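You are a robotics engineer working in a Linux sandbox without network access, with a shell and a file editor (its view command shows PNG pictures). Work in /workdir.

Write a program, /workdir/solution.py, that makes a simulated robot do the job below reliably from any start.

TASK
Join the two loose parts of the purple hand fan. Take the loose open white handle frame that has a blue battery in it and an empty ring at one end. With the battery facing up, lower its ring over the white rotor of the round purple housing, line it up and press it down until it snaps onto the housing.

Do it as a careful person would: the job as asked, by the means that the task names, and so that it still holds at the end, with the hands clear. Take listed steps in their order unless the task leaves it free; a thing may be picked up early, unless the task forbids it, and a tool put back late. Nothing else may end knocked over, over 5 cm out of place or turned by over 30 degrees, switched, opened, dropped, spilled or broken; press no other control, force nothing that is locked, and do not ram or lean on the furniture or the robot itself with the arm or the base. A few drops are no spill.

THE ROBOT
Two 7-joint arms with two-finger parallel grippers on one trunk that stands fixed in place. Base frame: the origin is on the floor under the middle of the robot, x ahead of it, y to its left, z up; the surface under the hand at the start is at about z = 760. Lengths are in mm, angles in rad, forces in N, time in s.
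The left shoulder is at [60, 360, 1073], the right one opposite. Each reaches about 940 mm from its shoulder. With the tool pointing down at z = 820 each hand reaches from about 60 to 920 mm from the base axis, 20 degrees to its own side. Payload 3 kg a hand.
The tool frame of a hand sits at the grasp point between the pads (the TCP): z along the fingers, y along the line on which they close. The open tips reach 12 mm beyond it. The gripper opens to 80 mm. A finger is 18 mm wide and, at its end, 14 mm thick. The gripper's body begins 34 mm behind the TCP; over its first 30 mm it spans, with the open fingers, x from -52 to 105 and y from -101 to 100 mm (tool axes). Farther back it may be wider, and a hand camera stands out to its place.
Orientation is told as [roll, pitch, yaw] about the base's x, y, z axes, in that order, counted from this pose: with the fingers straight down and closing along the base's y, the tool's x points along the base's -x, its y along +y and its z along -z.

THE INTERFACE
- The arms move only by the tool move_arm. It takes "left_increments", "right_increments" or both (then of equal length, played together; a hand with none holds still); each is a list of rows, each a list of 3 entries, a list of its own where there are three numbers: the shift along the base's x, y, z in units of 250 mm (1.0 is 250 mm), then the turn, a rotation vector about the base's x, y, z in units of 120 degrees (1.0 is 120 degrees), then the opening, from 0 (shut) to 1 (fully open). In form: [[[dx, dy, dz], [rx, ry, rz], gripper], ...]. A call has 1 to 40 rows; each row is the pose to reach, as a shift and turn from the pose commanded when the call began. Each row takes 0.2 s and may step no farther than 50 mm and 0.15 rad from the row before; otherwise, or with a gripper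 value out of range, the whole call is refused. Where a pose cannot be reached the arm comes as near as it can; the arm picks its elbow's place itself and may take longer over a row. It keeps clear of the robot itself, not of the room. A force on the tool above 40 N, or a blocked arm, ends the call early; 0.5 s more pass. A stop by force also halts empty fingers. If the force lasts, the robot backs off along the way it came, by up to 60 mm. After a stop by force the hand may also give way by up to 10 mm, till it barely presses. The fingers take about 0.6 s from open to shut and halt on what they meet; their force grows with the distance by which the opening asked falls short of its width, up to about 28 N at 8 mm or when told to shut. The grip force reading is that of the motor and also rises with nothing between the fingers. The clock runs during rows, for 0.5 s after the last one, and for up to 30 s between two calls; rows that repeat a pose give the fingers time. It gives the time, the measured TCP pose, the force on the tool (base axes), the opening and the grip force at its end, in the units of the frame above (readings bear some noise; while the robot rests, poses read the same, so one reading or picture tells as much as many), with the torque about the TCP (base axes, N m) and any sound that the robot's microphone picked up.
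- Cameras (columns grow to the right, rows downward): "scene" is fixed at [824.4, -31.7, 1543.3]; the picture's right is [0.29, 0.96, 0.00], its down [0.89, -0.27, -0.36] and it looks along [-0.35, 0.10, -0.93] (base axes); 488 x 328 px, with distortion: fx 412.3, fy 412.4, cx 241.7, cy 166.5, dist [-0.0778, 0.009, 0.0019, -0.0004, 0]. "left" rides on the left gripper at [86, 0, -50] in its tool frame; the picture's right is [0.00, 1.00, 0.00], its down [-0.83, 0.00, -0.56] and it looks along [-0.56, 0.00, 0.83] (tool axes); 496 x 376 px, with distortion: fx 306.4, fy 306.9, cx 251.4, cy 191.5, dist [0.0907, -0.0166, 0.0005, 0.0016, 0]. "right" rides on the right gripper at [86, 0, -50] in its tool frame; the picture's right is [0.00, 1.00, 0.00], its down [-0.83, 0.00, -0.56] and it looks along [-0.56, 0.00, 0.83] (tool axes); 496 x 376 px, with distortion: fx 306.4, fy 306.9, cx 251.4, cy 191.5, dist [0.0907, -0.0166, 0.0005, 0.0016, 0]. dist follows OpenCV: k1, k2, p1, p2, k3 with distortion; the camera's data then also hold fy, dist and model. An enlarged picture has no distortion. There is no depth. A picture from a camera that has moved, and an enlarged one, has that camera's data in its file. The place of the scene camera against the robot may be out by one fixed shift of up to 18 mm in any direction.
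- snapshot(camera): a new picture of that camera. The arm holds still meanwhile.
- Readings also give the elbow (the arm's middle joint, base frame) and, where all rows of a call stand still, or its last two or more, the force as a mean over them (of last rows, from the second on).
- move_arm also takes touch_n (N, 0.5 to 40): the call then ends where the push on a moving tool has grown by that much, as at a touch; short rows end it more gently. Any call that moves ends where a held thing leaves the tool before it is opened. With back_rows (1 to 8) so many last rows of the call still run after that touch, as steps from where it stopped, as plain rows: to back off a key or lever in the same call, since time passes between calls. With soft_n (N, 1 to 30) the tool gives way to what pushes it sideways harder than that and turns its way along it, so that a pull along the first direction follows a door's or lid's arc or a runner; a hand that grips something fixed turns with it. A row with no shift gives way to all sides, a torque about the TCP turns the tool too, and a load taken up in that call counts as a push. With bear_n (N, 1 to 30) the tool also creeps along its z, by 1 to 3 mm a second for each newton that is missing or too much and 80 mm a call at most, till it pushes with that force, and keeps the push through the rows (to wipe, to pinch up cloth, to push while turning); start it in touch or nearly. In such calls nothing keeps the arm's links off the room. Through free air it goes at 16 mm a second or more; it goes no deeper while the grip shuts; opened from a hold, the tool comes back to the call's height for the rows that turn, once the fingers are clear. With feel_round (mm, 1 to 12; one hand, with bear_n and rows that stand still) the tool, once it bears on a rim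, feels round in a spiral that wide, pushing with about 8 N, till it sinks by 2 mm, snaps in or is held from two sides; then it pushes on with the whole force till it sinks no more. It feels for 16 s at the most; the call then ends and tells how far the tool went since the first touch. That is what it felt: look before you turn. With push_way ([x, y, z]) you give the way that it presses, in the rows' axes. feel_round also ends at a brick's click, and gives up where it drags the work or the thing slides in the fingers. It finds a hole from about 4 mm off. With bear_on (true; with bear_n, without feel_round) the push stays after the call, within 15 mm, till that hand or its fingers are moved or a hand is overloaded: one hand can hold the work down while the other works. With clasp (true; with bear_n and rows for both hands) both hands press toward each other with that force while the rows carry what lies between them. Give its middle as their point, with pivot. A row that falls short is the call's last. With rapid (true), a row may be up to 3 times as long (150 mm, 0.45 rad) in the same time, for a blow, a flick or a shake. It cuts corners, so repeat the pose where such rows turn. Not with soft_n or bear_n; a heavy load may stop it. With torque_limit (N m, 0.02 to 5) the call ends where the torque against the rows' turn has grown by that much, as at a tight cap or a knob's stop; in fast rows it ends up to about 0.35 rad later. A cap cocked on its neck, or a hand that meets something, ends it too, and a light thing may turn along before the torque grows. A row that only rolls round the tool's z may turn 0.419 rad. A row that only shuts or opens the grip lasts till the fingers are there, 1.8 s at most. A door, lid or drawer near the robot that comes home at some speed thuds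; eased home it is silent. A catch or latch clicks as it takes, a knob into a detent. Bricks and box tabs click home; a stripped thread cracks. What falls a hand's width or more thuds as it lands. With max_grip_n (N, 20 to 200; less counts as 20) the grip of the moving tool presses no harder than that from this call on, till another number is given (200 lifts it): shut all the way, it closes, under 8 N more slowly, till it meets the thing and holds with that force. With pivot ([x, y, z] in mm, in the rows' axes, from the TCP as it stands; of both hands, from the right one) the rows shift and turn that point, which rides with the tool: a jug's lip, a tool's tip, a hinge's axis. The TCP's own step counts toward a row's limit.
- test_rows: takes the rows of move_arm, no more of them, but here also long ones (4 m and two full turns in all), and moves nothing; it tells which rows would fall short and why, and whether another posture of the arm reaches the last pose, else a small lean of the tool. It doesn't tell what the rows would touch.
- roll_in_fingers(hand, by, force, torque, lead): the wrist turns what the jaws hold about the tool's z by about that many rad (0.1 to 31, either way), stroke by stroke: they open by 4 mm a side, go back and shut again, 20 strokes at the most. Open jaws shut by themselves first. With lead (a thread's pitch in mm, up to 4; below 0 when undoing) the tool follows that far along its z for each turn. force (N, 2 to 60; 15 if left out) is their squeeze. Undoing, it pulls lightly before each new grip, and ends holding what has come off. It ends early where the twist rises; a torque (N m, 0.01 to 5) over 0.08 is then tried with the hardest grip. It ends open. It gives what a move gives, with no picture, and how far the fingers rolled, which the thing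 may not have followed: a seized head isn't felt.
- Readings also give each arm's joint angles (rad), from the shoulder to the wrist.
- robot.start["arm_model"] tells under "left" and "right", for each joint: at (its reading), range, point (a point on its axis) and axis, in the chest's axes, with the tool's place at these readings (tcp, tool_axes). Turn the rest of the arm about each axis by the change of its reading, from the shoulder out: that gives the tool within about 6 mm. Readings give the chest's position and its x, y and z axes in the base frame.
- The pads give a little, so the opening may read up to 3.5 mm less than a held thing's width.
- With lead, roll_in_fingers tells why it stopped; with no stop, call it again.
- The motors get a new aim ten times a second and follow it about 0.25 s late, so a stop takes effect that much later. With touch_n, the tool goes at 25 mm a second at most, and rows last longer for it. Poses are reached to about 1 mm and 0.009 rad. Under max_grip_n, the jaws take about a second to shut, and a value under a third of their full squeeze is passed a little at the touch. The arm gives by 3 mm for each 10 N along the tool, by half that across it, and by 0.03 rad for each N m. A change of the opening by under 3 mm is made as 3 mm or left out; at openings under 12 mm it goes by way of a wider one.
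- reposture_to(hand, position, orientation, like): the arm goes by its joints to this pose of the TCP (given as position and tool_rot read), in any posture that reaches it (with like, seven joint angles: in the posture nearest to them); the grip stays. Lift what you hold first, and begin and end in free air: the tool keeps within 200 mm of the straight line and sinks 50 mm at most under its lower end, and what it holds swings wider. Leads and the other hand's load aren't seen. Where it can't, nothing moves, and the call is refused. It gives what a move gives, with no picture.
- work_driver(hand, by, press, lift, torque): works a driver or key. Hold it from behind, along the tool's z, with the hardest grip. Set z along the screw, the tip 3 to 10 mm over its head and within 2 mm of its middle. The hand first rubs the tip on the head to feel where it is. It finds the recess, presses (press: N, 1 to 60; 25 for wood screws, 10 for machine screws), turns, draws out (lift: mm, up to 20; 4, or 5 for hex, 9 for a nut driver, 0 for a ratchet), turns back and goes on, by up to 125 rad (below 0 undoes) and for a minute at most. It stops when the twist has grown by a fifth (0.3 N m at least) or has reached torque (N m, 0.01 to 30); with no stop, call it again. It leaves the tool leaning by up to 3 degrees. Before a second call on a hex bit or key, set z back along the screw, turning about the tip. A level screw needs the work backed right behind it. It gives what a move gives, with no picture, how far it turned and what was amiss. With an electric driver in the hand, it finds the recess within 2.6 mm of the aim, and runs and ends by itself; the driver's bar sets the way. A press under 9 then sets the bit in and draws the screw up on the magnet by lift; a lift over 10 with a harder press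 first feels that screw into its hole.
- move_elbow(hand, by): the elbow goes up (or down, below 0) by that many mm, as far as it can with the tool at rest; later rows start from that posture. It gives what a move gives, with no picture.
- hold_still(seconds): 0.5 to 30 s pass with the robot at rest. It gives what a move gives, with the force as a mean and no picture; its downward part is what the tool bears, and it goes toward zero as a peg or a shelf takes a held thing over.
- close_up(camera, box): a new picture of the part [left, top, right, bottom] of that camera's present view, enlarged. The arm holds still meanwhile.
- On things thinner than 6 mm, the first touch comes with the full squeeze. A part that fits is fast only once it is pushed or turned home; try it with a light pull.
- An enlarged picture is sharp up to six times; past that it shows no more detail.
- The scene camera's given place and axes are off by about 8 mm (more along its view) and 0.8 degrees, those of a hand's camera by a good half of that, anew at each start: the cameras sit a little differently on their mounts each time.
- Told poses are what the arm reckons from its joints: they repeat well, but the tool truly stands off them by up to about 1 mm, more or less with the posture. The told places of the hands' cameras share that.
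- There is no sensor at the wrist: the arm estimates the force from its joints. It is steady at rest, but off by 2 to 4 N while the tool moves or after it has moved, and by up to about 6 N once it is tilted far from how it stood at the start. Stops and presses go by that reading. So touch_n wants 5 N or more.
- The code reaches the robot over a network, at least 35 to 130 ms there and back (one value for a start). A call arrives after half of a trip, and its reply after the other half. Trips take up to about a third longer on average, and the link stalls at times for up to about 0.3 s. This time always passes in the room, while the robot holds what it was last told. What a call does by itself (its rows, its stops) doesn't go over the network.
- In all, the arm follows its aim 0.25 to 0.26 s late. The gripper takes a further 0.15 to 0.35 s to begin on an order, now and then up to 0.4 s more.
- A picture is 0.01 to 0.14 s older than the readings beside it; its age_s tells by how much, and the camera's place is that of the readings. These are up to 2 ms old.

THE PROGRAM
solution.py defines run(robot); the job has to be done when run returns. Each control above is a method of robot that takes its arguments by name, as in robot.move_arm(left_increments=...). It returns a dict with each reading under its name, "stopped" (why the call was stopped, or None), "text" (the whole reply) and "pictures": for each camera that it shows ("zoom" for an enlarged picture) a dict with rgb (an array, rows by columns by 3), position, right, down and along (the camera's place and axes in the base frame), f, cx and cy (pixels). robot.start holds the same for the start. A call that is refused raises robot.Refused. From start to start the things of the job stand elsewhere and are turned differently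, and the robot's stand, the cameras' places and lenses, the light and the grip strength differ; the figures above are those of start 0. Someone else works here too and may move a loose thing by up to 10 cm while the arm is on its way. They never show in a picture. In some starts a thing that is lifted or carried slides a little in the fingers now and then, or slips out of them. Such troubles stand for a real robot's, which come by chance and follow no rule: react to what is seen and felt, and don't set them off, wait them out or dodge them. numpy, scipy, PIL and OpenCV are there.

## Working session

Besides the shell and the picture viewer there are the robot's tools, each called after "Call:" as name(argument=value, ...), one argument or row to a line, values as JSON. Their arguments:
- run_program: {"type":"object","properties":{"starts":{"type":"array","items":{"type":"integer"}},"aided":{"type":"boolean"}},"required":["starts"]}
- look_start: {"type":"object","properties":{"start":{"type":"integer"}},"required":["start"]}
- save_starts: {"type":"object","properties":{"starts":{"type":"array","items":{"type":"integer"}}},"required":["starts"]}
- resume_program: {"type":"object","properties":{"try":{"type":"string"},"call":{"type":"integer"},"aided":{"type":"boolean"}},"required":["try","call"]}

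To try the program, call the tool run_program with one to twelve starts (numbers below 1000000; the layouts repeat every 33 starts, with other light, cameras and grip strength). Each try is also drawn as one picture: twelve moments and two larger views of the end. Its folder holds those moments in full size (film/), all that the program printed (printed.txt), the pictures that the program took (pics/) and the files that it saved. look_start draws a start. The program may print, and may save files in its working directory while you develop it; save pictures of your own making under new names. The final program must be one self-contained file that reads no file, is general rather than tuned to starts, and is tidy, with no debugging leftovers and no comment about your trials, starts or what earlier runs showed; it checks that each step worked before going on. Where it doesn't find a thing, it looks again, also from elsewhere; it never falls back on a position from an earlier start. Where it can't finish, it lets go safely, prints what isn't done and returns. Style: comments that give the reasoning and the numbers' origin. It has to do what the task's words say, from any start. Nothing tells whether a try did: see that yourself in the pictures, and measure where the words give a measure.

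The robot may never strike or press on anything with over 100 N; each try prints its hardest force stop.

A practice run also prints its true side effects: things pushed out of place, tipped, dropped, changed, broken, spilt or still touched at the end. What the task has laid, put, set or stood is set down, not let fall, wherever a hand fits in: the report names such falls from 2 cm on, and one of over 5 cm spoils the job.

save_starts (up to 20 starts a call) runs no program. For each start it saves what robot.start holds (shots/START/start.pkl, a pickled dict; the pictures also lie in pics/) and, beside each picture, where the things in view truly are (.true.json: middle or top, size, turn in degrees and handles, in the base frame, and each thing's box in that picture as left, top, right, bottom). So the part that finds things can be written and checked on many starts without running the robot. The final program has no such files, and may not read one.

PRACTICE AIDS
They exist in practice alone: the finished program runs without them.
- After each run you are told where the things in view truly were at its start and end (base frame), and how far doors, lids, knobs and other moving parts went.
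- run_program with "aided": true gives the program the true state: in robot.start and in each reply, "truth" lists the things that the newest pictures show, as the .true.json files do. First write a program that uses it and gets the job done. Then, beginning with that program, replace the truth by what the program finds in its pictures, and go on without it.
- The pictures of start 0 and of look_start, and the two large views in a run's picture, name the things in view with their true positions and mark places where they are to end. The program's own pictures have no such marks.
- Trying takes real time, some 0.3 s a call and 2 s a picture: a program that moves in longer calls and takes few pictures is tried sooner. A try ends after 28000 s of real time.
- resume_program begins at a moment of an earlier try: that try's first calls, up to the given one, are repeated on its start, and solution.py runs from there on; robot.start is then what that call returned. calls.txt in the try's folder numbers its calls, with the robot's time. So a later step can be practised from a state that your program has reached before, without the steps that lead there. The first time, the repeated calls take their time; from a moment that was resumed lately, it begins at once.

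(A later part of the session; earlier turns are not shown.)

Call:
run_program(
  starts=[20,23,27,32,56,7,9,11,53,42,60,43],
  aided=true,
)

```text
start 20: the program ran to its end; ended at 244 s after 135 calls; force stops 0; side effects: none; picture: runs/031_start20/film.png
truly, at the start (base frame, mm): motor housing middle [586.0, 186.0, 773.0], turned -95.0 degrees; direction slide middle [572.0, -67.0, 799.0], slid to 0.0 (shut 0.0, open 6.0); driver lever middle [631.0, -47.0, 802.0], turned to -0.0 degrees (shut 0.0, open 7.0); electric screwdriver middle [622.0, -50.0, 778.0], turned -71.0 degrees; motor plug middle [528.0, 167.0, 763.0], turned -107.0 degrees; motor lead middle [545.0, 182.0, 775.0]; fan rotor middle [586.0, 186.0, 793.0], turned to 0.0 degrees (shut 0.0, open 360.0); battery cell middle [466.0, 570.0, 772.0], turned -90.0 degrees; driver bit middle [727.0, -15.0, 778.0], turned to 0.0 degrees (shut 0.0, open 360.0); cooling plate middle [566.0, 227.0, 762.0], turned -161.0 degrees; rear shell middle [596.0, -224.0, 793.0], turned -86.0 degrees; handle frame middle [596.0, -224.0, 781.0], turned -86.0 degrees; handle frame middle [501.0, 570.0, 771.0], turned -90.0 degrees; fan rotor middle [646.0, -220.0, 796.0], turned to -0.0 degrees (shut 0.0, open 360.0); hand fan middle [648.0, -220.0, 776.0], turned -86.0 degrees; square hanging loop middle [555.0, 284.0, 761.0], turned -156.0 degrees
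truly, at the end (base frame, mm): motor housing middle [589.0, 186.0, 776.0], turned -96.0 degrees; packed fan box middle [575.0, -605.0, 799.0], turned -90.0 degrees; rear shell middle [599.0, -498.0, 779.0], turned -92.0 degrees; box lid middle [575.0, -761.0, 881.0], turned to 100.0 degrees (shut 0.0, open 170.0); round hanging loop middle [620.0, 511.0, 769.0], turned -70.0 degrees; rear shell middle [702.0, 541.0, 793.0], turned -70.0 degrees; fan rotor middle [636.0, -420.0, 796.0], turned to 0.0 degrees (shut 0.0, open 360.0); fan button middle [601.0, -439.0, 780.0], slid to -0.0 (shut 0.0, open 1.0); motor lead middle [602.0, -423.0, 787.0]; handle frame middle [702.0, 541.0, 781.0], turned -70.0 degrees; motor plug middle [593.0, -415.0, 784.0], turned -88.0 degrees; battery cell middle [551.0, -423.0, 777.0], turned -88.0 degrees; handle frame middle [586.0, -422.0, 781.0], turned -88.0 degrees; fan rotor middle [749.0, 558.0, 796.0], turned to -0.0 degrees (shut 0.0, open 360.0); rubber stamp middle [735.0, -585.0, 798.0], turned -90.0 degrees; empty fan box middle [575.0, -715.0, 799.0], turned -90.0 degrees
truly, parts that move: direction slide slides from 0 (shut) to 6 (open) mm: 0 at the start, 0 to 0 on the way, 0 at the end; driver lever turns from 0 (shut) to 7 (open) degrees: -0 at the start, -0 to -0 on the way, -0 at the end; fan rotor turns from 0 (shut) to 360 (open) degrees: 0 at the start, 0 to 0 on the way, 0 at the end; driver bit turns from 0 (shut) to 360 (open) degrees: 0 at the start, 0 to 0 on the way, 0 at the end; fan rotor turns from 0 (shut) to 360 (open) degrees: -0 at the start, -0 to -0 on the way, -0 at the end; fan rotor turns from 0 (shut) to 360 (open) degrees: -0 at the start, -0 to 0.3 on the way, 0.3 at the end; fan rotor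 turns from 0 (shut) to 360 (open) degrees: -0 at the start, -0 to -0 on the way, -0 at the end; fan button slides from 0 (shut) to 1 (open) mm: -0 at the start, -0 to -0 on the way, -0 at the end
Trouble: the housing has been moved.
Trouble: the left arm was stopped: stopped in row 4 (left hand): the held thing left the tool; the commanded pose is now the measured one.
The frame is snapped onto the housing.

start 23: the program ran to its end; ended at 264 s after 152 calls; force stops 0; side effects: none; picture: runs/031_start23/film.png
truly, at the start (base frame, mm): motor housing middle [705.0, -83.0, 773.0], turned 151.0 degrees; square hanging loop middle [593.0, -262.0, 761.0], turned 159.0 degrees; fan rotor middle [705.0, -83.0, 793.0], turned to 0.0 degrees (shut 0.0, open 360.0); screw tray middle [709.0, -396.0, 773.0], turned -131.0 degrees; battery cell middle [733.0, 3.0, 772.0], turned -135.0 degrees; motor plug middle [711.0, -22.0, 763.0], turned 139.0 degrees; screw tray middle [634.0, -443.0, 773.0], turned -129.0 degrees; motor lead middle [718.0, -44.0, 775.0]; round hanging loop middle [800.0, -147.0, 769.0], turned -115.0 degrees; cooling plate middle [751.0, -81.0, 762.0], turned 85.0 degrees; handle frame middle [757.0, -22.0, 771.0], turned -135.0 degrees; fan button middle [755.0, -44.0, 768.0], slid to -0.0 (shut 0.0, open 1.0); rear shell middle [879.0, -185.0, 793.0], turned -115.0 degrees; handle frame middle [879.0, -185.0, 781.0], turned -115.0 degrees; fan rotor middle [924.0, -206.0, 796.0], turned to -0.0 degrees (shut 0.0, open 360.0); long carton flap middle [664.0, 336.0, 648.0], turned to 215.6 degrees (shut 0.0, open 180.0)
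truly, at the end (base frame, mm): motor housing middle [708.0, -75.0, 776.0], turned 154.0 degrees; driver bit middle [504.0, -595.0, 778.0], turned to 0.0 degrees (shut 0.0, open 360.0); small screw middle [521.0, -524.0, 761.0], turned -149.0 degrees; small screw middle [521.0, -517.0, 761.0], turned 141.0 degrees; small screw middle [526.0, -507.0, 761.0], turned -124.0 degrees; driver lever middle [413.0, -550.0, 802.0], turned to -0.0 degrees (shut 0.0, open 7.0); screw tray middle [634.0, -443.0, 773.0], turned -129.0 degrees; electric screwdriver middle [405.0, -546.0, 778.0], turned -116.0 degrees; screw tray middle [709.0, -396.0, 773.0], turned -131.0 degrees; air speed tester middle [457.0, -821.0, 778.0], turned -135.0 degrees; rear shell middle [698.0, 587.0, 663.0], turned 135.0 degrees; rear shell middle [676.0, 635.0, 663.0], turned -45.0 degrees; square hanging loop middle [593.0, -262.0, 761.0], turned 159.0 degrees; rear shell middle [748.0, 563.0, 663.0], turned -45.0 degrees; rear shell middle [772.0, 516.0, 663.0], turned 135.0 degrees; rear shell middle [822.0, 493.0, 663.0], turned -44.0 degrees
truly, parts that move: fan rotor turns from 0 (shut) to 360 (open) degrees: 0 at the start, 0 to 0 on the way, 0 at the end; fan button slides from 0 (shut) to 1 (open) mm: -0 at the start, -0 to -0 on the way, -0 at the end; fan rotor turns from 0 (shut) to 360 (open) degrees: -0 at the start, -0 to -0 on the way, -0 at the end; long carton flap turns from 0 (shut) to 180 (open) degrees: 215.6 at the start, 215.6 to 215.6 on the way, 215.6 at the end; fan rotor turns from 0 (shut) to 360 (open) degrees: 0 at the start, 0 to 1.8 on the way, 1.6 at the end; fan rotor turns from 0 (shut) to 360 (open) degrees: 0.4 at the start, 0.4 to 0.4 on the way, 0.4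 at the end; fan rotor turns from 0 (shut) to 360 (open) degrees: 1.8 at the start, 1.8 to 1.8 on the way, 1.8 at the end; fan rotor turns from 0 (shut) to 360 (open) degrees: -0 at the start, -0 to -0 on the way, -0 at the end
Trouble: the right arm was stopped: stopped in row 6 (right hand): the held thing left the tool; the commanded pose is now the measured one.
Trouble: the right arm was stopped: stopped in row 5 (right hand): the held thing left the tool; the commanded pose is now the measured one.
Trouble: laid beside on purpose.
Trouble: the right arm was stopped: stopped in row 11 (right hand): the held thing left the tool; the commanded pose is now the measured one.
The frame is snapped onto the housing.

start 27: the program ran to its end; ended at 299 s after 142 calls; force stops 0; side effects: none; picture: runs/031_start27/film.png
truly, at the start (base frame, mm): motor housing middle [716.0, -221.0, 773.0], turned -128.0 degrees; small screw middle [550.0, -379.0, 761.0], turned 16.0 degrees; small screw middle [557.0, -402.0, 761.0], turned 36.0 degrees; small screw middle [565.0, -407.0, 761.0], turned -109.0 degrees; small screw middle [560.0, -408.0, 761.0], turned -123.0 degrees; small screw middle [566.0, -416.0, 761.0], turned 71.0 degrees; small screw middle [571.0, -416.0, 761.0], turned 28.0 degrees; small screw middle [541.0, -409.0, 761.0], turned -159.0 degrees; small screw middle [559.0, -417.0, 761.0], turned 50.0 degrees; small screw middle [553.0, -415.0, 761.0], turned -118.0 degrees; small screw middle [573.0, -423.0, 761.0], turned 142.0 degrees; small screw middle [587.0, -421.0, 761.0], turned -94.0 degrees; small screw middle [579.0, -422.0, 761.0], turned -67.0 degrees; small screw middle [562.0, -423.0, 761.0], turned -23.0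 degrees; small screw middle [563.0, -427.0, 761.0], turned 150.0 degrees; small screw middle [574.0, -428.0, 761.0], turned -6.0 degrees
truly, at the end (base frame, mm): motor housing middle [719.0, -223.0, 776.0], turned -129.0 degrees; driver bit middle [574.0, -524.0, 778.0], turned to 0.0 degrees (shut 0.0, open 360.0); driver lever middle [484.0, -479.0, 802.0], turned to -0.0 degrees (shut 0.0, open 7.0); electric screwdriver middle [475.0, -475.0, 778.0], turned -116.0 degrees; small screw middle [591.0, -453.0, 761.0], turned -149.0 degrees; small screw middle [591.0, -447.0, 761.0], turned 141.0 degrees; small screw middle [567.0, -436.0, 761.0], turned -166.0 degrees; small screw middle [597.0, -437.0, 761.0], turned -124.0 degrees; small screw middle [559.0, -437.0, 761.0], turned 126.0 degrees; small screw middle [550.0, -436.0, 761.0], turned -162.0 degrees; small screw middle [581.0, -433.0, 761.0], turned 81.0 degrees; small screw middle [590.0, -432.0, 761.0], turned 91.0 degrees; small screw middle [561.0, -430.0, 761.0], turned -26.0 degrees; small screw middle [574.0, -428.0, 761.0], turned -6.0 degrees; small screw middle [563.0, -427.0, 761.0], turned 150.0 degrees; small screw middle [553.0, -427.0, 761.0], turned 115.0 degrees
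truly, parts that move: fan rotor turns from 0 (shut) to 360 (open) degrees: 0 at the start, -6.7 to 4.8 on the way, -0 at the end; fan rotor turns from 0 (shut) to 360 (open) degrees: 0 at the start, 0 to 0 on the way, 0 at the end; fan button slides from 0 (shut) to 1 (open) mm: -0 at the start, -0 to -0 on the way, -0 at the end; fan rotor turns from 0 (shut) to 360 (open) degrees: -0 at the start, -0 to -0 on the way, -0 at the end; driver lever turns from 0 (shut) to 7 (open) degrees: -0 at the start, -0 to -0 on the way, -0 at the end; driver bit turns from 0 (shut) to 360 (open) degrees: 0 at the start, 0 to 0 on the way, 0 at the end; long carton flap turns from 0 (shut) to 180 (open) degrees: 215.6 at the start, 215.6 to 215.6 on the way, 215.6 at the end
Trouble: dropped on purpose.
Trouble: the left arm was stopped: stopped in row 7 (left hand): the held thing left the tool; the commanded pose is now the measured one.
The frame is snapped onto the housing.

start 32: the program ran to its end; ended at 531 s after 342 calls; force stops 0; side effects: plug was pushed out of place; picture: runs/031_start32/film.png
truly, at the start (base frame, mm): motor housing middle [494.0, 279.0, 773.0], turned -18.0 degrees; battery cell middle [466.0, 520.0, 772.0], turned -90.0 degrees; handle frame middle [501.0, 520.0, 771.0], turned -90.0 degrees; motor lead middle [489.0, 238.0, 775.0]; motor plug middle [500.0, 218.0, 763.0], turned -30.0 degrees; direction slide middle [572.0, -117.0, 799.0], slid to 0.0 (shut 0.0, open 6.0); fan rotor middle [494.0, 279.0, 793.0], turned to 0.0 degrees (shut 0.0, open 360.0); driver lever middle [631.0, -97.0, 802.0], turned to -0.0 degrees (shut 0.0, open 7.0); square hanging loop middle [555.0, 234.0, 761.0], turned -156.0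 degrees; cooling plate lead middle [463.0, 271.0, 766.0]; cooling plate middle [449.0, 269.0, 762.0], turned -84.0 degrees; electric screwdriver middle [622.0, -100.0, 778.0], turned -71.0 degrees; round hanging loop middle [620.0, 461.0, 769.0], turned -70.0 degrees; screw tray middle [712.0, 135.0, 773.0], turned -84.0 degrees; driver bit middle [727.0, -65.0, 778.0], turned to 0.0 degrees (shut 0.0, open 360.0); handle frame middle [702.0, 491.0, 781.0], turned -70.0 degrees
truly, at the end (base frame, mm): motor housing middle [493.0, 280.0, 773.0], turned -13.0 degrees; rear shell middle [599.0, -548.0, 779.0], turned -92.0 degrees; fan rotor middle [636.0, -470.0, 796.0], turned to 0.0 degrees (shut 0.0, open 360.0); packed fan box middle [575.0, -655.0, 799.0], turned -90.0 degrees; motor lead middle [602.0, -473.0, 787.0]; fan button middle [601.0, -489.0, 780.0], slid to -0.0 (shut 0.0, open 1.0); motor plug middle [593.0, -465.0, 784.0], turned -88.0 degrees; battery cell middle [551.0, -473.0, 777.0], turned -88.0 degrees; handle frame middle [586.0, -472.0, 781.0], turned -88.0 degrees; rear shell middle [702.0, 491.0, 793.0], turned -70.0 degrees; open hand fan middle [638.0, -470.0, 776.0], turned -88.0 degrees; round hanging loop middle [620.0, 461.0, 769.0], turned -70.0 degrees; handle frame middle [702.0, 491.0, 781.0], turned -70.0 degrees; rear shell middle [586.0, -367.0, 793.0], turned -93.0 degrees; fan rotor middle [749.0, 508.0, 796.0], turned to -0.0 degrees (shut 0.0, open 360.0); fan button middle [599.0, -385.0, 780.0], slid to -0.0 (shut 0.0, open 1.0)
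truly, parts that move: direction slide slides from 0 (shut) to 6 (open) mm: 0 at the start, 0 to 0 on the way, 0 at the end; fan rotor turns from 0 (shut) to 360 (open) degrees: 0 at the start, -4.4 to 0 on the way, -4.4 at the end; driver lever turns from 0 (shut) to 7 (open) degrees: -0 at the start, -0 to -0 on the way, -0 at the end; driver bit turns from 0 (shut) to 360 (open) degrees: 0 at the start, 0 to 0 on the way, 0 at the end; fan rotor turns from 0 (shut) to 360 (open) degrees: 0 at the start, 0 to 0 on the way, 0 at the end; fan rotor turns from 0 (shut) to 360 (open) degrees: -0 at the start, -0 to -0 on the way, -0 at the end; long carton flap turns from 0 (shut) to 180 (open) degrees: 215.6 at the start, 215.6 to 215.6 on the way, 215.6 at the end; fan button slides from 0 (shut) to 1 (open) mm: -0 at the start, -0 to -0 on the way, -0 at the end
Trouble: laid beside on purpose.
Trouble: the left arm was stopped: stopped in row 6 (left hand): the held thing left the tool; the commanded pose is now the measured one.
Trouble: the frame has tipped too far in the fingers.
Trouble: the frame has tipped too far in the fingers.
Trouble: the ring did not snap in.
Trouble: the left arm was stopped: stopped in row 5 (left hand): the held thing left the tool; the commanded pose is now the measured one.
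Trouble: the frame has tipped too far in the fingers.
Trouble: the left arm was stopped: stopped in row 5 (left hand): the held thing left the tool; the commanded pose is now the measured one.
Trouble: the frame has tipped too far in the fingers.
Trouble: the ring did not snap in.
Not done: the frame is not snapped onto the housing.

start 56: the program ran to its end; ended at 499 s after 291 calls; force stops 3, the hardest at 45 N; side effects: frame tipped; plug was pushed out of place; cooler was pushed out of place; housing was pushed out of place; cooler lead was pushed out of place; picture: runs/031_start56/film.png
truly, at the start (base frame, mm): motor housing middle [705.0, -83.0, 773.0], turned 151.0 degrees; square hanging loop middle [593.0, -262.0, 761.0], turned 159.0 degrees; small screw middle [600.0, -429.0, 780.0], turned -48.0 degrees; small screw middle [593.0, -430.0, 780.0], turned -53.0 degrees; small screw middle [585.0, -431.0, 780.0], turned -77.0 degrees; small screw middle [608.0, -435.0, 780.0], turned -56.0 degrees; small screw middle [600.0, -436.0, 780.0], turned -75.0 degrees; small screw middle [593.0, -437.0, 780.0], turned -103.0 degrees; small screw middle [604.0, -439.0, 780.0], turned -117.0 degrees; small screw middle [586.0, -438.0, 780.0], turned -100.0 degrees; small screw middle [597.0, -440.0, 780.0], turned -72.0 degrees; small screw middle [615.0, -442.0, 780.0], turned -71.0 degrees; small screw middle [608.0, -443.0, 780.0], turned -112.0 degrees; small screw middle [590.0, -441.0, 780.0], turned -84.0 degrees; small screw middle [601.0, -443.0, 780.0], turned -127.0 degrees; handle screw middle [579.0, -439.0, 779.0], turned -135.0 degrees
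truly, at the end (base frame, mm): motor housing middle [619.0, -199.0, 773.0], turned 152.0 degrees; driver bit middle [504.0, -595.0, 778.0], turned to 0.0 degrees (shut 0.0, open 360.0); small screw middle [521.0, -524.0, 761.0], turned -149.0 degrees; small screw middle [521.0, -517.0, 761.0], turned 141.0 degrees; small screw middle [526.0, -507.0, 761.0], turned -124.0 degrees; driver lever middle [413.0, -550.0, 802.0], turned to -0.0 degrees (shut 0.0, open 7.0); screw tray middle [634.0, -443.0, 773.0], turned -129.0 degrees; electric screwdriver middle [405.0, -546.0, 778.0], turned -116.0 degrees; screw tray middle [709.0, -396.0, 773.0], turned -131.0 degrees; air speed tester middle [457.0, -821.0, 778.0], turned -135.0 degrees; square hanging loop middle [593.0, -262.0, 761.0], turned 159.0 degrees; handle frame middle [663.0, -232.0, 771.0], turned -32.0 degrees; fan rotor middle [619.0, -199.0, 793.0], turned to 145.1 degrees (shut 0.0, open 360.0); cooling plate lead middle [651.0, -197.0, 766.0]; long carton flap middle [664.0, 336.0, 648.0], turned to 215.6 degrees (shut 0.0, open 180.0)
truly, parts that move: fan rotor turns from 0 (shut) to 360 (open) degrees: 0 at the start, -15 to 0 on the way, -15 at the end; fan button slides from 0 (shut) to 1 (open) mm: -0 at the start, -0 to 1 on the way, -0 at the end; fan rotor turns from 0 (shut) to 360 (open) degrees: -0 at the start, -0 to -0 on the way, -0 at the end; fan rotor turns from 0 (shut) to 360 (open) degrees: 16.9 at the start, -9.5 to 16.9 on the way, -9.5 at the end; fan rotor turns from 0 (shut) to 360 (open) degrees: -26.7 at the start, -28 to -26.7 on the way, -28 at the end; fan rotor turns from 0 (shut) to 360 (open) degrees: -7.3 at the start, -11 to -6.1 on the way, -11 at the end;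 fan rotor turns from 0 (shut) to 360 (open) degrees: -7.1 at the start, -16.1 to 146.7 on the way, 145.1 at the end; fan rotor turns from 0 (shut) to 360 (open) degrees: 92.7 at the start, 92.7 to 97.8 on the way, 93.4 at the end
Trouble: dropped on purpose.
While laying the frame down: the right arm was stopped: stopped in row 14 (right hand): the force on the tool passed its limit at 45 N (the readings are from after the stop); the commanded pose is now the measured one.
While laying the frame down: the right arm was stopped: stopped in row 3 (right hand): the force on the tool passed its limit at 40 N (the readings are from after the stop); the commanded pose is now the measured one.
While laying the frame down: the right arm was stopped: stopped in row 4 (right hand): the force on the tool passed its limit at 43 N (the readings are from after the stop); the commanded pose is now the measured one.
Trouble: the fingers did not close on the fallen frame.
Trouble: the fingers did not close on the fallen frame.
Trouble: the fingers did not close on the fallen frame.
Trouble: the fingers did not close on the fallen frame.
Trouble: the fingers did not close on the fallen frame.
Trouble: the fingers did not close on the fallen frame.
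Trouble: the fingers did not close on the fallen frame.
Trouble: the frame was not found lying with its battery up.
Trouble: there is no room or reach to set the frame on the housing.
Not done: the frame is not snapped onto the housing.

start 7: the program ran to its end; ended at 346 s after 160 calls; force stops 0; side effects: none; picture: runs/031_start7/film.png
truly, at the start (base frame, mm): motor housing middle [572.0, -194.0, 773.0], turned -41.0 degrees; fan rotor middle [572.0, -194.0, 793.0], turned to -0.0 degrees (shut 0.0, open 360.0); motor lead middle [551.0, -230.0, 775.0]; motor plug middle [554.0, -253.0, 763.0], turned -53.0 degrees; square hanging loop middle [629.0, -226.0, 761.0], turned 159.0 degrees; cooling plate lead middle [540.0, -189.0, 766.0]; screw tray middle [670.0, -408.0, 773.0], turned -129.0 degrees; small screw middle [515.0, -414.0, 761.0], turned 16.0 degrees; cooling plate middle [527.0, -186.0, 762.0], turned -107.0 degrees; small screw middle [521.0, -438.0, 761.0], turned 36.0 degrees; small screw middle [529.0, -442.0, 761.0], turned -109.0 degrees; small screw middle [525.0, -444.0, 761.0], turned -123.0 degrees; small screw middle [536.0, -452.0, 761.0], turned 28.0 degrees; small screw middle [530.0, -451.0, 761.0], turned 71.0 degrees; small screw middle [552.0, -456.0, 761.0], turned -94.0 degrees; small screw middle [544.0, -457.0, 761.0], turned -67.0 degrees
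truly, at the end (base frame, mm): motor housing middle [571.0, -196.0, 776.0], turned -40.0 degrees; driver bit middle [539.0, -559.0, 778.0], turned to 0.0 degrees (shut 0.0, open 360.0); driver lever middle [448.0, -514.0, 802.0], turned to -0.0 degrees (shut 0.0, open 7.0); small screw middle [556.0, -489.0, 761.0], turned -149.0 degrees; small screw middle [556.0, -482.0, 761.0], turned 141.0 degrees; small screw middle [562.0, -472.0, 761.0], turned -124.0 degrees; small screw middle [554.0, -468.0, 761.0], turned 91.0 degrees; small screw middle [545.0, -469.0, 761.0], turned 81.0 degrees; small screw middle [532.0, -471.0, 761.0], turned -166.0 degrees; small screw middle [538.0, -464.0, 761.0], turned -6.0 degrees; small screw middle [552.0, -456.0, 761.0], turned -94.0 degrees; small screw middle [544.0, -457.0, 761.0], turned -67.0 degrees; small screw middle [537.0, -458.0, 761.0], turned 142.0 degrees; electric screwdriver middle [440.0, -510.0, 778.0], turned -116.0 degrees; screw tray middle [670.0, -408.0, 773.0], turned -129.0 degrees; air speed tester middle [492.0, -786.0, 778.0], turned -135.0 degrees
truly, parts that move: fan rotor turns from 0 (shut) to 360 (open) degrees: -0 at the start, -0.9 to 5.7 on the way, 3.8 at the end; fan button slides from 0 (shut) to 1 (open) mm: -0 at the start, -0 to -0 on the way, -0 at the end; driver lever turns from 0 (shut) to 7 (open) degrees: -0 at the start, -0 to -0 on the way, -0 at the end; direction slide slides from 0 (shut) to 6 (open) mm: 0 at the start, 0 to 0 on the way, 0 at the end; long carton flap turns from 0 (shut) to 180 (open) degrees: 215.6 at the start, 215.6 to 215.6 on the way, 215.6 at the end; driver bit turns from 0 (shut) to 360 (open) degrees: 0 at the start, 0 to 0 on the way, 0 at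 the end; fan rotor turns from 0 (shut) to 360 (open) degrees: -0 at the start, -0 to -0 on the way, -0 at the end; fan rotor turns from 0 (shut) to 360 (open) degrees: -0 at the start, -0 to -0 on the way, -0 at the end
Trouble: the ring did not snap in.
Trouble: there is no room or reach to set the frame on the housing.
The frame is snapped onto the housing.

start 9: the program ran to its end; ended at 242 s after 145 calls; force stops 0; side effects: none; picture: runs/031_start9/film.png
truly, at the start (base frame, mm): motor housing middle [752.0, -226.0, 773.0], turned -175.0 degrees; small screw middle [479.0, -450.0, 761.0], turned 16.0 degrees; screw tray middle [634.0, -443.0, 773.0], turned -129.0 degrees; battery cell middle [733.0, 3.0, 772.0], turned -135.0 degrees; small screw middle [486.0, -473.0, 761.0], turned 36.0 degrees; small screw middle [494.0, -477.0, 761.0], turned -109.0 degrees; small screw middle [490.0, -479.0, 761.0], turned -123.0 degrees; small screw middle [495.0, -487.0, 761.0], turned 71.0 degrees; small screw middle [517.0, -492.0, 761.0], turned -94.0 degrees; small screw middle [509.0, -493.0, 761.0], turned -67.0 degrees; small screw middle [488.0, -488.0, 761.0], turned 50.0 degrees; small screw middle [502.0, -494.0, 761.0], turned 142.0 degrees; small screw middle [482.0, -486.0, 761.0], turned -118.0 degrees; small screw middle [470.0, -480.0, 761.0], turned -159.0 degrees; small screw middle [491.0, -494.0, 761.0], turned -23.0 degrees; small screw middle [503.0, -499.0, 761.0], turned -6.0 degrees
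truly, at the end (base frame, mm): motor housing middle [751.0, -226.0, 776.0], turned -174.0 degrees; driver bit middle [504.0, -595.0, 778.0], turned to 0.0 degrees (shut 0.0, open 360.0); small screw middle [521.0, -524.0, 761.0], turned -149.0 degrees; small screw middle [521.0, -517.0, 761.0], turned 141.0 degrees; small screw middle [526.0, -507.0, 761.0], turned -124.0 degrees; small screw middle [519.0, -503.0, 761.0], turned 91.0 degrees; screw tray middle [634.0, -443.0, 773.0], turned -129.0 degrees; electric screwdriver middle [405.0, -546.0, 778.0], turned -116.0 degrees; screw tray middle [709.0, -396.0, 773.0], turned -131.0 degrees; air speed tester middle [457.0, -821.0, 778.0], turned -135.0 degrees; rear shell middle [698.0, 587.0, 663.0], turned 135.0 degrees; rear shell middle [676.0, 635.0, 663.0], turned -45.0 degrees; square hanging loop middle [593.0, -262.0, 761.0], turned 159.0 degrees; rear shell middle [772.0, 516.0, 663.0], turned 135.0 degrees; rear shell middle [748.0, 563.0, 663.0], turned -45.0 degrees; fan rotor middle [751.0, -223.0, 796.0], turned to 4.0 degrees (shut 0.0, open 360.0)
truly, parts that move: fan rotor turns from 0 (shut) to 360 (open) degrees: 0 at the start, 0 to 4.3 on the way, 4.3 at the end; fan rotor turns from 0 (shut) to 360 (open) degrees: -0 at the start, -0 to -0 on the way, -0 at the end; fan button slides from 0 (shut) to 1 (open) mm: -0 at the start, -0 to -0 on the way, -0 at the end; fan rotor turns from 0 (shut) to 360 (open) degrees: 0.2 at the start, 0.2 to 0.6 on the way, 0.6 at the end; fan rotor turns from 0 (shut) to 360 (open) degrees: 1 at the start, 1 to 4.2 on the way, 4 at the end; fan rotor turns from 0 (shut) to 360 (open) degrees: 1 at the start, 1 to 4 on the way, 4 at the end; fan rotor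 turns from 0 (shut) to 360 (open) degrees: 4 at the start, 4 to 4 on the way, 4 at the end; long carton flap turns from 0 (shut) to 180 (open) degrees: 215.6 at the start, 215.6 to 215.6 on the way, 215.6 at the end
Trouble: the right arm was stopped: stopped in row 9 (right hand): the held thing left the tool; the commanded pose is now the measured one.
Trouble: the ring did not snap in.
The frame is snapped onto the housing.

start 11: the program ran to its end; ended at 291 s after 156 calls; force stops 0; side effects: none; picture: runs/031_start11/film.png
truly, at the start (base frame, mm): motor housing middle [646.0, -333.0, 773.0], turned 130.0 degrees; driver lever middle [484.0, -550.0, 802.0], turned to -0.0 degrees (shut 0.0, open 7.0); fan rotor middle [646.0, -333.0, 793.0], turned to 0.0 degrees (shut 0.0, open 360.0); electric screwdriver middle [475.0, -546.0, 778.0], turned -116.0 degrees; battery cell middle [803.0, 3.0, 772.0], turned -135.0 degrees; driver bit middle [574.0, -595.0, 778.0], turned to 0.0 degrees (shut 0.0, open 360.0); handle frame middle [828.0, -22.0, 771.0], turned -135.0 degrees; screw tray middle [705.0, -443.0, 773.0], turned -129.0 degrees; motor lead middle [672.0, -299.0, 778.0]; fan button middle [826.0, -44.0, 768.0], slid to -0.0 (shut 0.0, open 1.0); cooling plate middle [689.0, -348.0, 762.0], turned 64.0 degrees; motor plug middle [677.0, -284.0, 764.0], turned 102.0 degrees; square hanging loop middle [664.0, -262.0, 761.0], turned 159.0 degrees; screw tray middle [780.0, -396.0, 773.0], turned -131.0 degrees; rear shell middle [334.0, -650.0, 793.0], turned -131.0 degrees; round hanging loop middle [871.0, -147.0, 769.0], turned -115.0 degrees
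truly, at the end (base frame, mm): motor housing middle [648.0, -335.0, 776.0], turned 133.0 degrees; driver lever middle [484.0, -550.0, 802.0], turned to -0.0 degrees (shut 0.0, open 7.0); driver bit middle [574.0, -595.0, 778.0], turned to 0.0 degrees (shut 0.0, open 360.0); small screw middle [567.0, -507.0, 761.0], turned -166.0 degrees; small screw middle [559.0, -507.0, 761.0], turned 126.0 degrees; electric screwdriver middle [475.0, -546.0, 778.0], turned -116.0 degrees; small screw middle [574.0, -499.0, 761.0], turned -6.0 degrees; small screw middle [550.0, -507.0, 761.0], turned -162.0 degrees; small screw middle [563.0, -498.0, 761.0], turned 150.0 degrees; small screw middle [573.0, -494.0, 761.0], turned 142.0 degrees; small screw middle [562.0, -494.0, 761.0], turned -23.0 degrees; small screw middle [553.0, -497.0, 761.0], turned 115.0 degrees; small screw middle [571.0, -487.0, 761.0], turned 28.0 degrees; small screw middle [559.0, -488.0, 761.0], turned 50.0 degrees; small screw middle [540.0, -494.0, 761.0], turned 36.0 degrees; small screw middle [553.0, -486.0, 761.0], turned -118.0 degrees
truly, parts that move: driver lever turns from 0 (shut) to 7 (open) degrees: -0 at the start, -0 to -0 on the way, -0 at the end; fan rotor turns from 0 (shut) to 360 (open) degrees: 0 at the start, -0.7 to 0 on the way, -0.4 at the end; driver bit turns from 0 (shut) to 360 (open) degrees: 0 at the start, 0 to 0 on the way, 0 at the end; fan button slides from 0 (shut) to 1 (open) mm: -0 at the start, -0 to -0 on the way, -0 at the end; fan rotor turns from 0 (shut) to 360 (open) degrees: 0 at the start, 0 to 0 on the way, 0 at the end; fan rotor turns from 0 (shut) to 360 (open) degrees: -0 at the start, -0 to -0 on the way, -0 at the end; direction slide slides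 from 0 (shut) to 6 (open) mm: 0 at the start, 0 to 0 on the way, 0 at the end; fan rotor turns from 0 (shut) to 360 (open) degrees: -0.6 at the start, -0.6 to -0.6 on the way, -0.6 at the end
Trouble: the left arm was stopped: stopped in row 5 (left hand): the held thing left the tool; the commanded pose is now the measured one.
Trouble: no press on purpose.
The frame is snapped onto the housing.

start 53: the program ran to its end; ended at 168 s after 93 calls; force stops 0; side effects: none; picture: runs/031_start53/film.png
truly, at the start (base frame, mm): motor housing middle [586.0, 186.0, 773.0], turned -95.0 degrees; direction slide middle [572.0, -67.0, 799.0], slid to 0.0 (shut 0.0, open 6.0); battery cell middle [466.0, 570.0, 772.0], turned -90.0 degrees; fan button middle [515.0, 553.0, 768.0], slid to -0.0 (shut 0.0, open 1.0); handle frame middle [501.0, 570.0, 771.0], turned -90.0 degrees; driver lever middle [631.0, -47.0, 802.0], turned to -0.0 degrees (shut 0.0, open 7.0); motor plug middle [528.0, 167.0, 763.0], turned -107.0 degrees; fan rotor middle [586.0, 186.0, 793.0], turned to 0.0 degrees (shut 0.0, open 360.0); motor lead middle [545.0, 182.0, 775.0]; electric screwdriver middle [622.0, -50.0, 778.0], turned -71.0 degrees; round hanging loop middle [620.0, 511.0, 769.0], turned -70.0 degrees; cooling plate middle [566.0, 227.0, 762.0], turned -161.0 degrees; handle frame middle [702.0, 541.0, 781.0], turned -70.0 degrees; rear shell middle [702.0, 541.0, 793.0], turned -70.0 degrees; square hanging loop middle [555.0, 284.0, 761.0], turned -156.0 degrees; driver bit middle [727.0, -15.0, 778.0], turned to 0.0 degrees (shut 0.0, open 360.0)
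truly, at the end (base frame, mm): motor housing middle [589.0, 187.0, 776.0], turned -92.0 degrees; packed fan box middle [575.0, -605.0, 799.0], turned -90.0 degrees; rear shell middle [599.0, -498.0, 779.0], turned -92.0 degrees; box lid middle [575.0, -761.0, 881.0], turned to 100.0 degrees (shut 0.0, open 170.0); rear shell middle [702.0, 541.0, 793.0], turned -70.0 degrees; fan rotor middle [636.0, -420.0, 796.0], turned to 0.0 degrees (shut 0.0, open 360.0); fan button middle [601.0, -439.0, 780.0], slid to -0.0 (shut 0.0, open 1.0); motor lead middle [602.0, -423.0, 787.0]; motor plug middle [593.0, -415.0, 784.0], turned -88.0 degrees; battery cell middle [551.0, -423.0, 777.0], turned -88.0 degrees; handle frame middle [586.0, -422.0, 781.0], turned -88.0 degrees; fan rotor middle [749.0, 558.0, 796.0], turned to -0.0 degrees (shut 0.0, open 360.0); rubber stamp middle [735.0, -585.0, 798.0], turned -90.0 degrees; empty fan box middle [575.0, -715.0, 799.0], turned -90.0 degrees; open hand fan middle [638.0, -420.0, 776.0], turned -88.0 degrees; cooling plate middle [716.0, 576.0, 762.0], turned -108.0 degrees
truly, parts that move: direction slide slides from 0 (shut) to 6 (open) mm: 0 at the start, 0 to 0 on the way, 0 at the end; fan button slides from 0 (shut) to 1 (open) mm: -0 at the start, -0 to -0 on the way, -0 at the end; driver lever turns from 0 (shut) to 7 (open) degrees: -0 at the start, -0 to -0 on the way, -0 at the end; fan rotor turns from 0 (shut) to 360 (open) degrees: 0 at the start, -0.2 to 0 on the way, -0.1 at the end; driver bit turns from 0 (shut) to 360 (open) degrees: 0 at the start, 0 to 0 on the way, 0 at the end; charger switch turns from 0 (shut) to 20 (open) degrees: -0 at the start, -0 to -0 on the way, -0 at the end; fan rotor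 turns from 0 (shut) to 360 (open) degrees: 0 at the start, 0 to 0 on the way, 0 at the end; fan rotor turns from 0 (shut) to 360 (open) degrees: 0 at the start, 0 to 0 on the way, 0 at the end
Trouble: the left arm was stopped: stopped in row 2 (left hand): the held thing left the tool; the commanded pose is now the measured one.
The frame is snapped onto the housing.

start 42: the program ran to its end; ended at 242 s after 177 calls; force stops 0; side effects: frame tipped; picture: runs/031_start42/film.png
truly, at the start (base frame, mm): motor housing middle [752.0, -226.0, 773.0], turned -175.0 degrees; square hanging loop middle [593.0, -262.0, 761.0], turned 159.0 degrees; screw tray middle [709.0, -396.0, 773.0], turned -131.0 degrees; fan rotor middle [752.0, -226.0, 793.0], turned to 0.0 degrees (shut 0.0, open 360.0); screw tray middle [634.0, -443.0, 773.0], turned -129.0 degrees; motor lead middle [742.0, -187.0, 775.0]; motor plug middle [724.0, -172.0, 763.0], turned 172.0 degrees; cooling plate middle [790.0, -200.0, 762.0], turned 119.0 degrees; battery cell middle [733.0, 3.0, 772.0], turned -135.0 degrees; handle frame middle [757.0, -22.0, 771.0], turned -135.0 degrees; round hanging loop middle [800.0, -147.0, 769.0], turned -115.0 degrees; long carton flap middle [664.0, 336.0, 648.0], turned to 215.6 degrees (shut 0.0, open 180.0); rear shell middle [879.0, -185.0, 793.0], turned -115.0 degrees; fan button middle [755.0, -44.0, 768.0], slid to -0.0 (shut 0.0, open 1.0); fan button middle [885.0, -206.0, 780.0], slid to -0.0 (shut 0.0, open 1.0); handle frame middle [879.0, -185.0, 781.0], turned -115.0 degrees
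truly, at the end (base frame, mm): motor housing middle [752.0, -226.0, 773.0], turned -175.0 degrees; driver bit middle [504.0, -595.0, 778.0], turned to 0.0 degrees (shut 0.0, open 360.0); small screw middle [521.0, -524.0, 761.0], turned -149.0 degrees; small screw middle [521.0, -517.0, 761.0], turned 141.0 degrees; small screw middle [526.0, -507.0, 761.0], turned -124.0 degrees; driver lever middle [413.0, -550.0, 802.0], turned to -0.0 degrees (shut 0.0, open 7.0); screw tray middle [634.0, -443.0, 773.0], turned -129.0 degrees; electric screwdriver middle [405.0, -546.0, 778.0], turned -116.0 degrees; screw tray middle [709.0, -396.0, 773.0], turned -131.0 degrees; air speed tester middle [457.0, -821.0, 778.0], turned -135.0 degrees; rear shell middle [698.0, 587.0, 663.0], turned 135.0 degrees; rear shell middle [676.0, 635.0, 663.0], turned -45.0 degrees; rear shell middle [263.0, -650.0, 793.0], turned -131.0 degrees; square hanging loop middle [593.0, -262.0, 761.0], turned 159.0 degrees; hand fan middle [303.0, -685.0, 776.0], turned -131.0 degrees; rear shell middle [772.0, 516.0, 663.0], turned 135.0 degrees
truly, parts that move: fan rotor turns from 0 (shut) to 360 (open) degrees: 0 at the start, 0 to 0 on the way, 0 at the end; long carton flap turns from 0 (shut) to 180 (open) degrees: 215.6 at the start, 215.6 to 215.6 on the way, 215.6 at the end; fan button slides from 0 (shut) to 1 (open) mm: -0 at the start, -0 to -0 on the way, -0 at the end; fan rotor turns from 0 (shut) to 360 (open) degrees: 0 at the start, 0 to 0 on the way, 0 at the end; driver bit turns from 0 (shut) to 360 (open) degrees: 0 at the start, 0 to 0 on the way, 0 at the end; fan rotor turns from 0 (shut) to 360 (open) degrees: -0 at the start, -0 to -0 on the way, -0 at the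 end; driver lever turns from 0 (shut) to 7 (open) degrees: -0 at the start, -0 to -0 on the way, -0 at the end; direction slide slides from 0 (shut) to 6 (open) mm: 0 at the start, 0 to 0 on the way, 0 at the end
Trouble: dropped on purpose.
Trouble: the frame was not found lying with its battery up.
Trouble: the frame was not found lying with its battery up.
Not done: the frame is not snapped onto the housing.

start 60: the program ran to its end; ended at 192 s after 90 calls; force stops 0; side effects: none; picture: runs/031_start60/film.png
truly, at the start (base frame, mm): motor housing middle [716.0, -221.0, 773.0], turned -128.0 degrees; direction slide middle [428.0, -452.0, 799.0], slid to 0.0 (shut 0.0, open 6.0); driver lever middle [484.0, -479.0, 802.0], turned to -0.0 degrees (shut 0.0, open 7.0); electric screwdriver middle [475.0, -475.0, 778.0], turned -116.0 degrees; motor plug middle [657.0, -206.0, 763.0], turned -140.0 degrees; driver bit middle [574.0, -524.0, 778.0], turned to 0.0 degrees (shut 0.0, open 360.0); motor lead middle [680.0, -202.0, 775.0]; square hanging loop middle [664.0, -191.0, 761.0], turned 159.0 degrees; fan rotor middle [716.0, -221.0, 793.0], turned to 0.0 degrees (shut 0.0, open 360.0); screw tray middle [705.0, -373.0, 773.0], turned -129.0 degrees; battery cell middle [803.0, 74.0, 772.0], turned -135.0 degrees; cooling plate middle [722.0, -176.0, 762.0], turned 166.0 degrees; handle frame middle [828.0, 49.0, 771.0], turned -135.0 degrees; screw tray middle [780.0, -325.0, 773.0], turned -131.0 degrees; fan button middle [826.0, 27.0, 768.0], slid to -0.0 (shut 0.0, open 1.0); long carton flap middle [734.0, 406.0, 648.0], turned to 215.6 degrees (shut 0.0, open 180.0)
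truly, at the end (base frame, mm): motor housing middle [716.0, -221.0, 776.0], turned -128.0 degrees; driver bit middle [574.0, -524.0, 778.0], turned to 0.0 degrees (shut 0.0, open 360.0); driver lever middle [484.0, -479.0, 802.0], turned to -0.0 degrees (shut 0.0, open 7.0); electric screwdriver middle [475.0, -475.0, 778.0], turned -116.0 degrees; small screw middle [591.0, -453.0, 761.0], turned -149.0 degrees; small screw middle [591.0, -447.0, 761.0], turned 141.0 degrees; direction slide middle [428.0, -452.0, 799.0], slid to 0.0 (shut 0.0, open 6.0); small screw middle [567.0, -436.0, 761.0], turned -166.0 degrees; small screw middle [597.0, -437.0, 761.0], turned -124.0 degrees; small screw middle [559.0, -437.0, 761.0], turned 126.0 degrees; small screw middle [581.0, -433.0, 761.0], turned 81.0 degrees; small screw middle [590.0, -432.0, 761.0], turned 91.0 degrees; small screw middle [561.0, -430.0, 761.0], turned -26.0 degrees; small screw middle [574.0, -428.0, 761.0], turned -6.0 degrees; small screw middle [563.0, -427.0, 761.0], turned 150.0 degrees; small screw middle [579.0, -422.0, 761.0], turned -67.0 degrees
truly, parts that move: direction slide slides from 0 (shut) to 6 (open) mm: 0 at the start, 0 to 0 on the way, 0 at the end; driver lever turns from 0 (shut) to 7 (open) degrees: -0 at the start, -0 to -0 on the way, -0 at the end; driver bit turns from 0 (shut) to 360 (open) degrees: 0 at the start, 0 to 0 on the way, 0 at the end; fan rotor turns from 0 (shut) to 360 (open) degrees: 0 at the start, -0.6 to 0 on the way, -0.6 at the end; fan button slides from 0 (shut) to 1 (open) mm: -0 at the start, -0 to -0 on the way, -0 at the end; long carton flap turns from 0 (shut) to 180 (open) degrees: 215.6 at the start, 215.6 to 215.6 on the way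, 215.6 at the end; fan rotor turns from 0 (shut) to 360 (open) degrees: 0 at the start, 0 to 0 on the way, 0 at the end; fan rotor turns from 0 (shut) to 360 (open) degrees: -0 at the start, -0 to -0 on the way, -0 at the end
Trouble: the left arm was stopped: stopped in row 3 (left hand): the held thing left the tool; the commanded pose is now the measured one.
The frame is snapped onto the housing.

start 43: the program ran to its end; ended at 165 s after 78 calls; force stops 0; side effects: none; picture: runs/031_start43/film.png
truly, at the start (base frame, mm): motor housing middle [650.0, -162.0, 773.0], turned -43.0 degrees; motor lead middle [627.0, -197.0, 775.0]; motor plug middle [628.0, -220.0, 763.0], turned -57.0 degrees; square hanging loop middle [629.0, -226.0, 761.0], turned 159.0 degrees; fan rotor middle [650.0, -162.0, 793.0], turned to 0.0 degrees (shut 0.0, open 360.0); screw tray middle [670.0, -408.0, 773.0], turned -129.0 degrees; small screw middle [530.0, -451.0, 761.0], turned 71.0 degrees; small screw middle [505.0, -445.0, 761.0], turned -159.0 degrees; small screw middle [527.0, -463.0, 761.0], turned 150.0 degrees; small screw middle [518.0, -462.0, 761.0], turned 115.0 degrees; small screw middle [504.0, -459.0, 761.0], turned 36.0 degrees; small screw middle [525.0, -466.0, 761.0], turned -26.0 degrees; small screw middle [524.0, -472.0, 761.0], turned 126.0 degrees; small screw middle [515.0, -471.0, 761.0], turned -162.0 degrees; battery cell middle [768.0, 38.0, 772.0], turned -135.0 degrees; driver lever middle [448.0, -515.0, 802.0], turned to -0.0 degrees (shut 0.0, open 7.0)
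truly, at the end (base frame, mm): motor housing middle [650.0, -163.0, 776.0], turned -44.0 degrees; driver bit middle [539.0, -559.0, 778.0], turned to 0.0 degrees (shut 0.0, open 360.0); driver lever middle [448.0, -515.0, 802.0], turned to -0.0 degrees (shut 0.0, open 7.0); small screw middle [556.0, -489.0, 761.0], turned -149.0 degrees; small screw middle [556.0, -482.0, 761.0], turned 141.0 degrees; small screw middle [561.0, -472.0, 761.0], turned -124.0 degrees; small screw middle [554.0, -468.0, 761.0], turned 91.0 degrees; small screw middle [545.0, -469.0, 761.0], turned 81.0 degrees; small screw middle [538.0, -464.0, 761.0], turned -6.0 degrees; small screw middle [552.0, -456.0, 761.0], turned -94.0 degrees; small screw middle [544.0, -457.0, 761.0], turned -67.0 degrees; electric screwdriver middle [440.0, -510.0, 778.0], turned -116.0 degrees; screw tray middle [670.0, -408.0, 773.0], turned -129.0 degrees; air speed tester middle [492.0, -786.0, 778.0], turned -135.0 degrees; fan rotor middle [336.0, -648.0, 796.0], turned to -0.0 degrees (shut 0.0, open 360.0); vane wheel middle [560.0, -800.0, 783.0], turned to 0.0 degrees (shut 0.0, open 360.0)
truly, parts that move: fan rotor turns from 0 (shut) to 360 (open) degrees: 0 at the start, -0.3 to 0 on the way, -0 at the end; driver lever turns from 0 (shut) to 7 (open) degrees: -0 at the start, -0 to -0 on the way, -0 at the end; fan rotor turns from 0 (shut) to 360 (open) degrees: 0 at the start, 0 to 0 on the way, 0 at the end; fan button slides from 0 (shut) to 1 (open) mm: -0 at the start, -0 to -0 on the way, -0 at the end; fan rotor turns from 0 (shut) to 360 (open) degrees: -0 at the start, -0 to -0 on the way, -0 at the end; long carton flap turns from 0 (shut) to 180 (open) degrees: 215.6 at the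 start, 215.6 to 215.6 on the way, 215.6 at the end; driver bit turns from 0 (shut) to 360 (open) degrees: 0 at the start, 0 to 0 on the way, 0 at the end; outer carton flap turns from 0 (shut) to 180 (open) degrees: 213.6 at the start, 213.6 to 213.6 on the way, 213.6 at the end
Trouble: the frame has tipped too far in the fingers.
The frame is snapped onto the housing.
```

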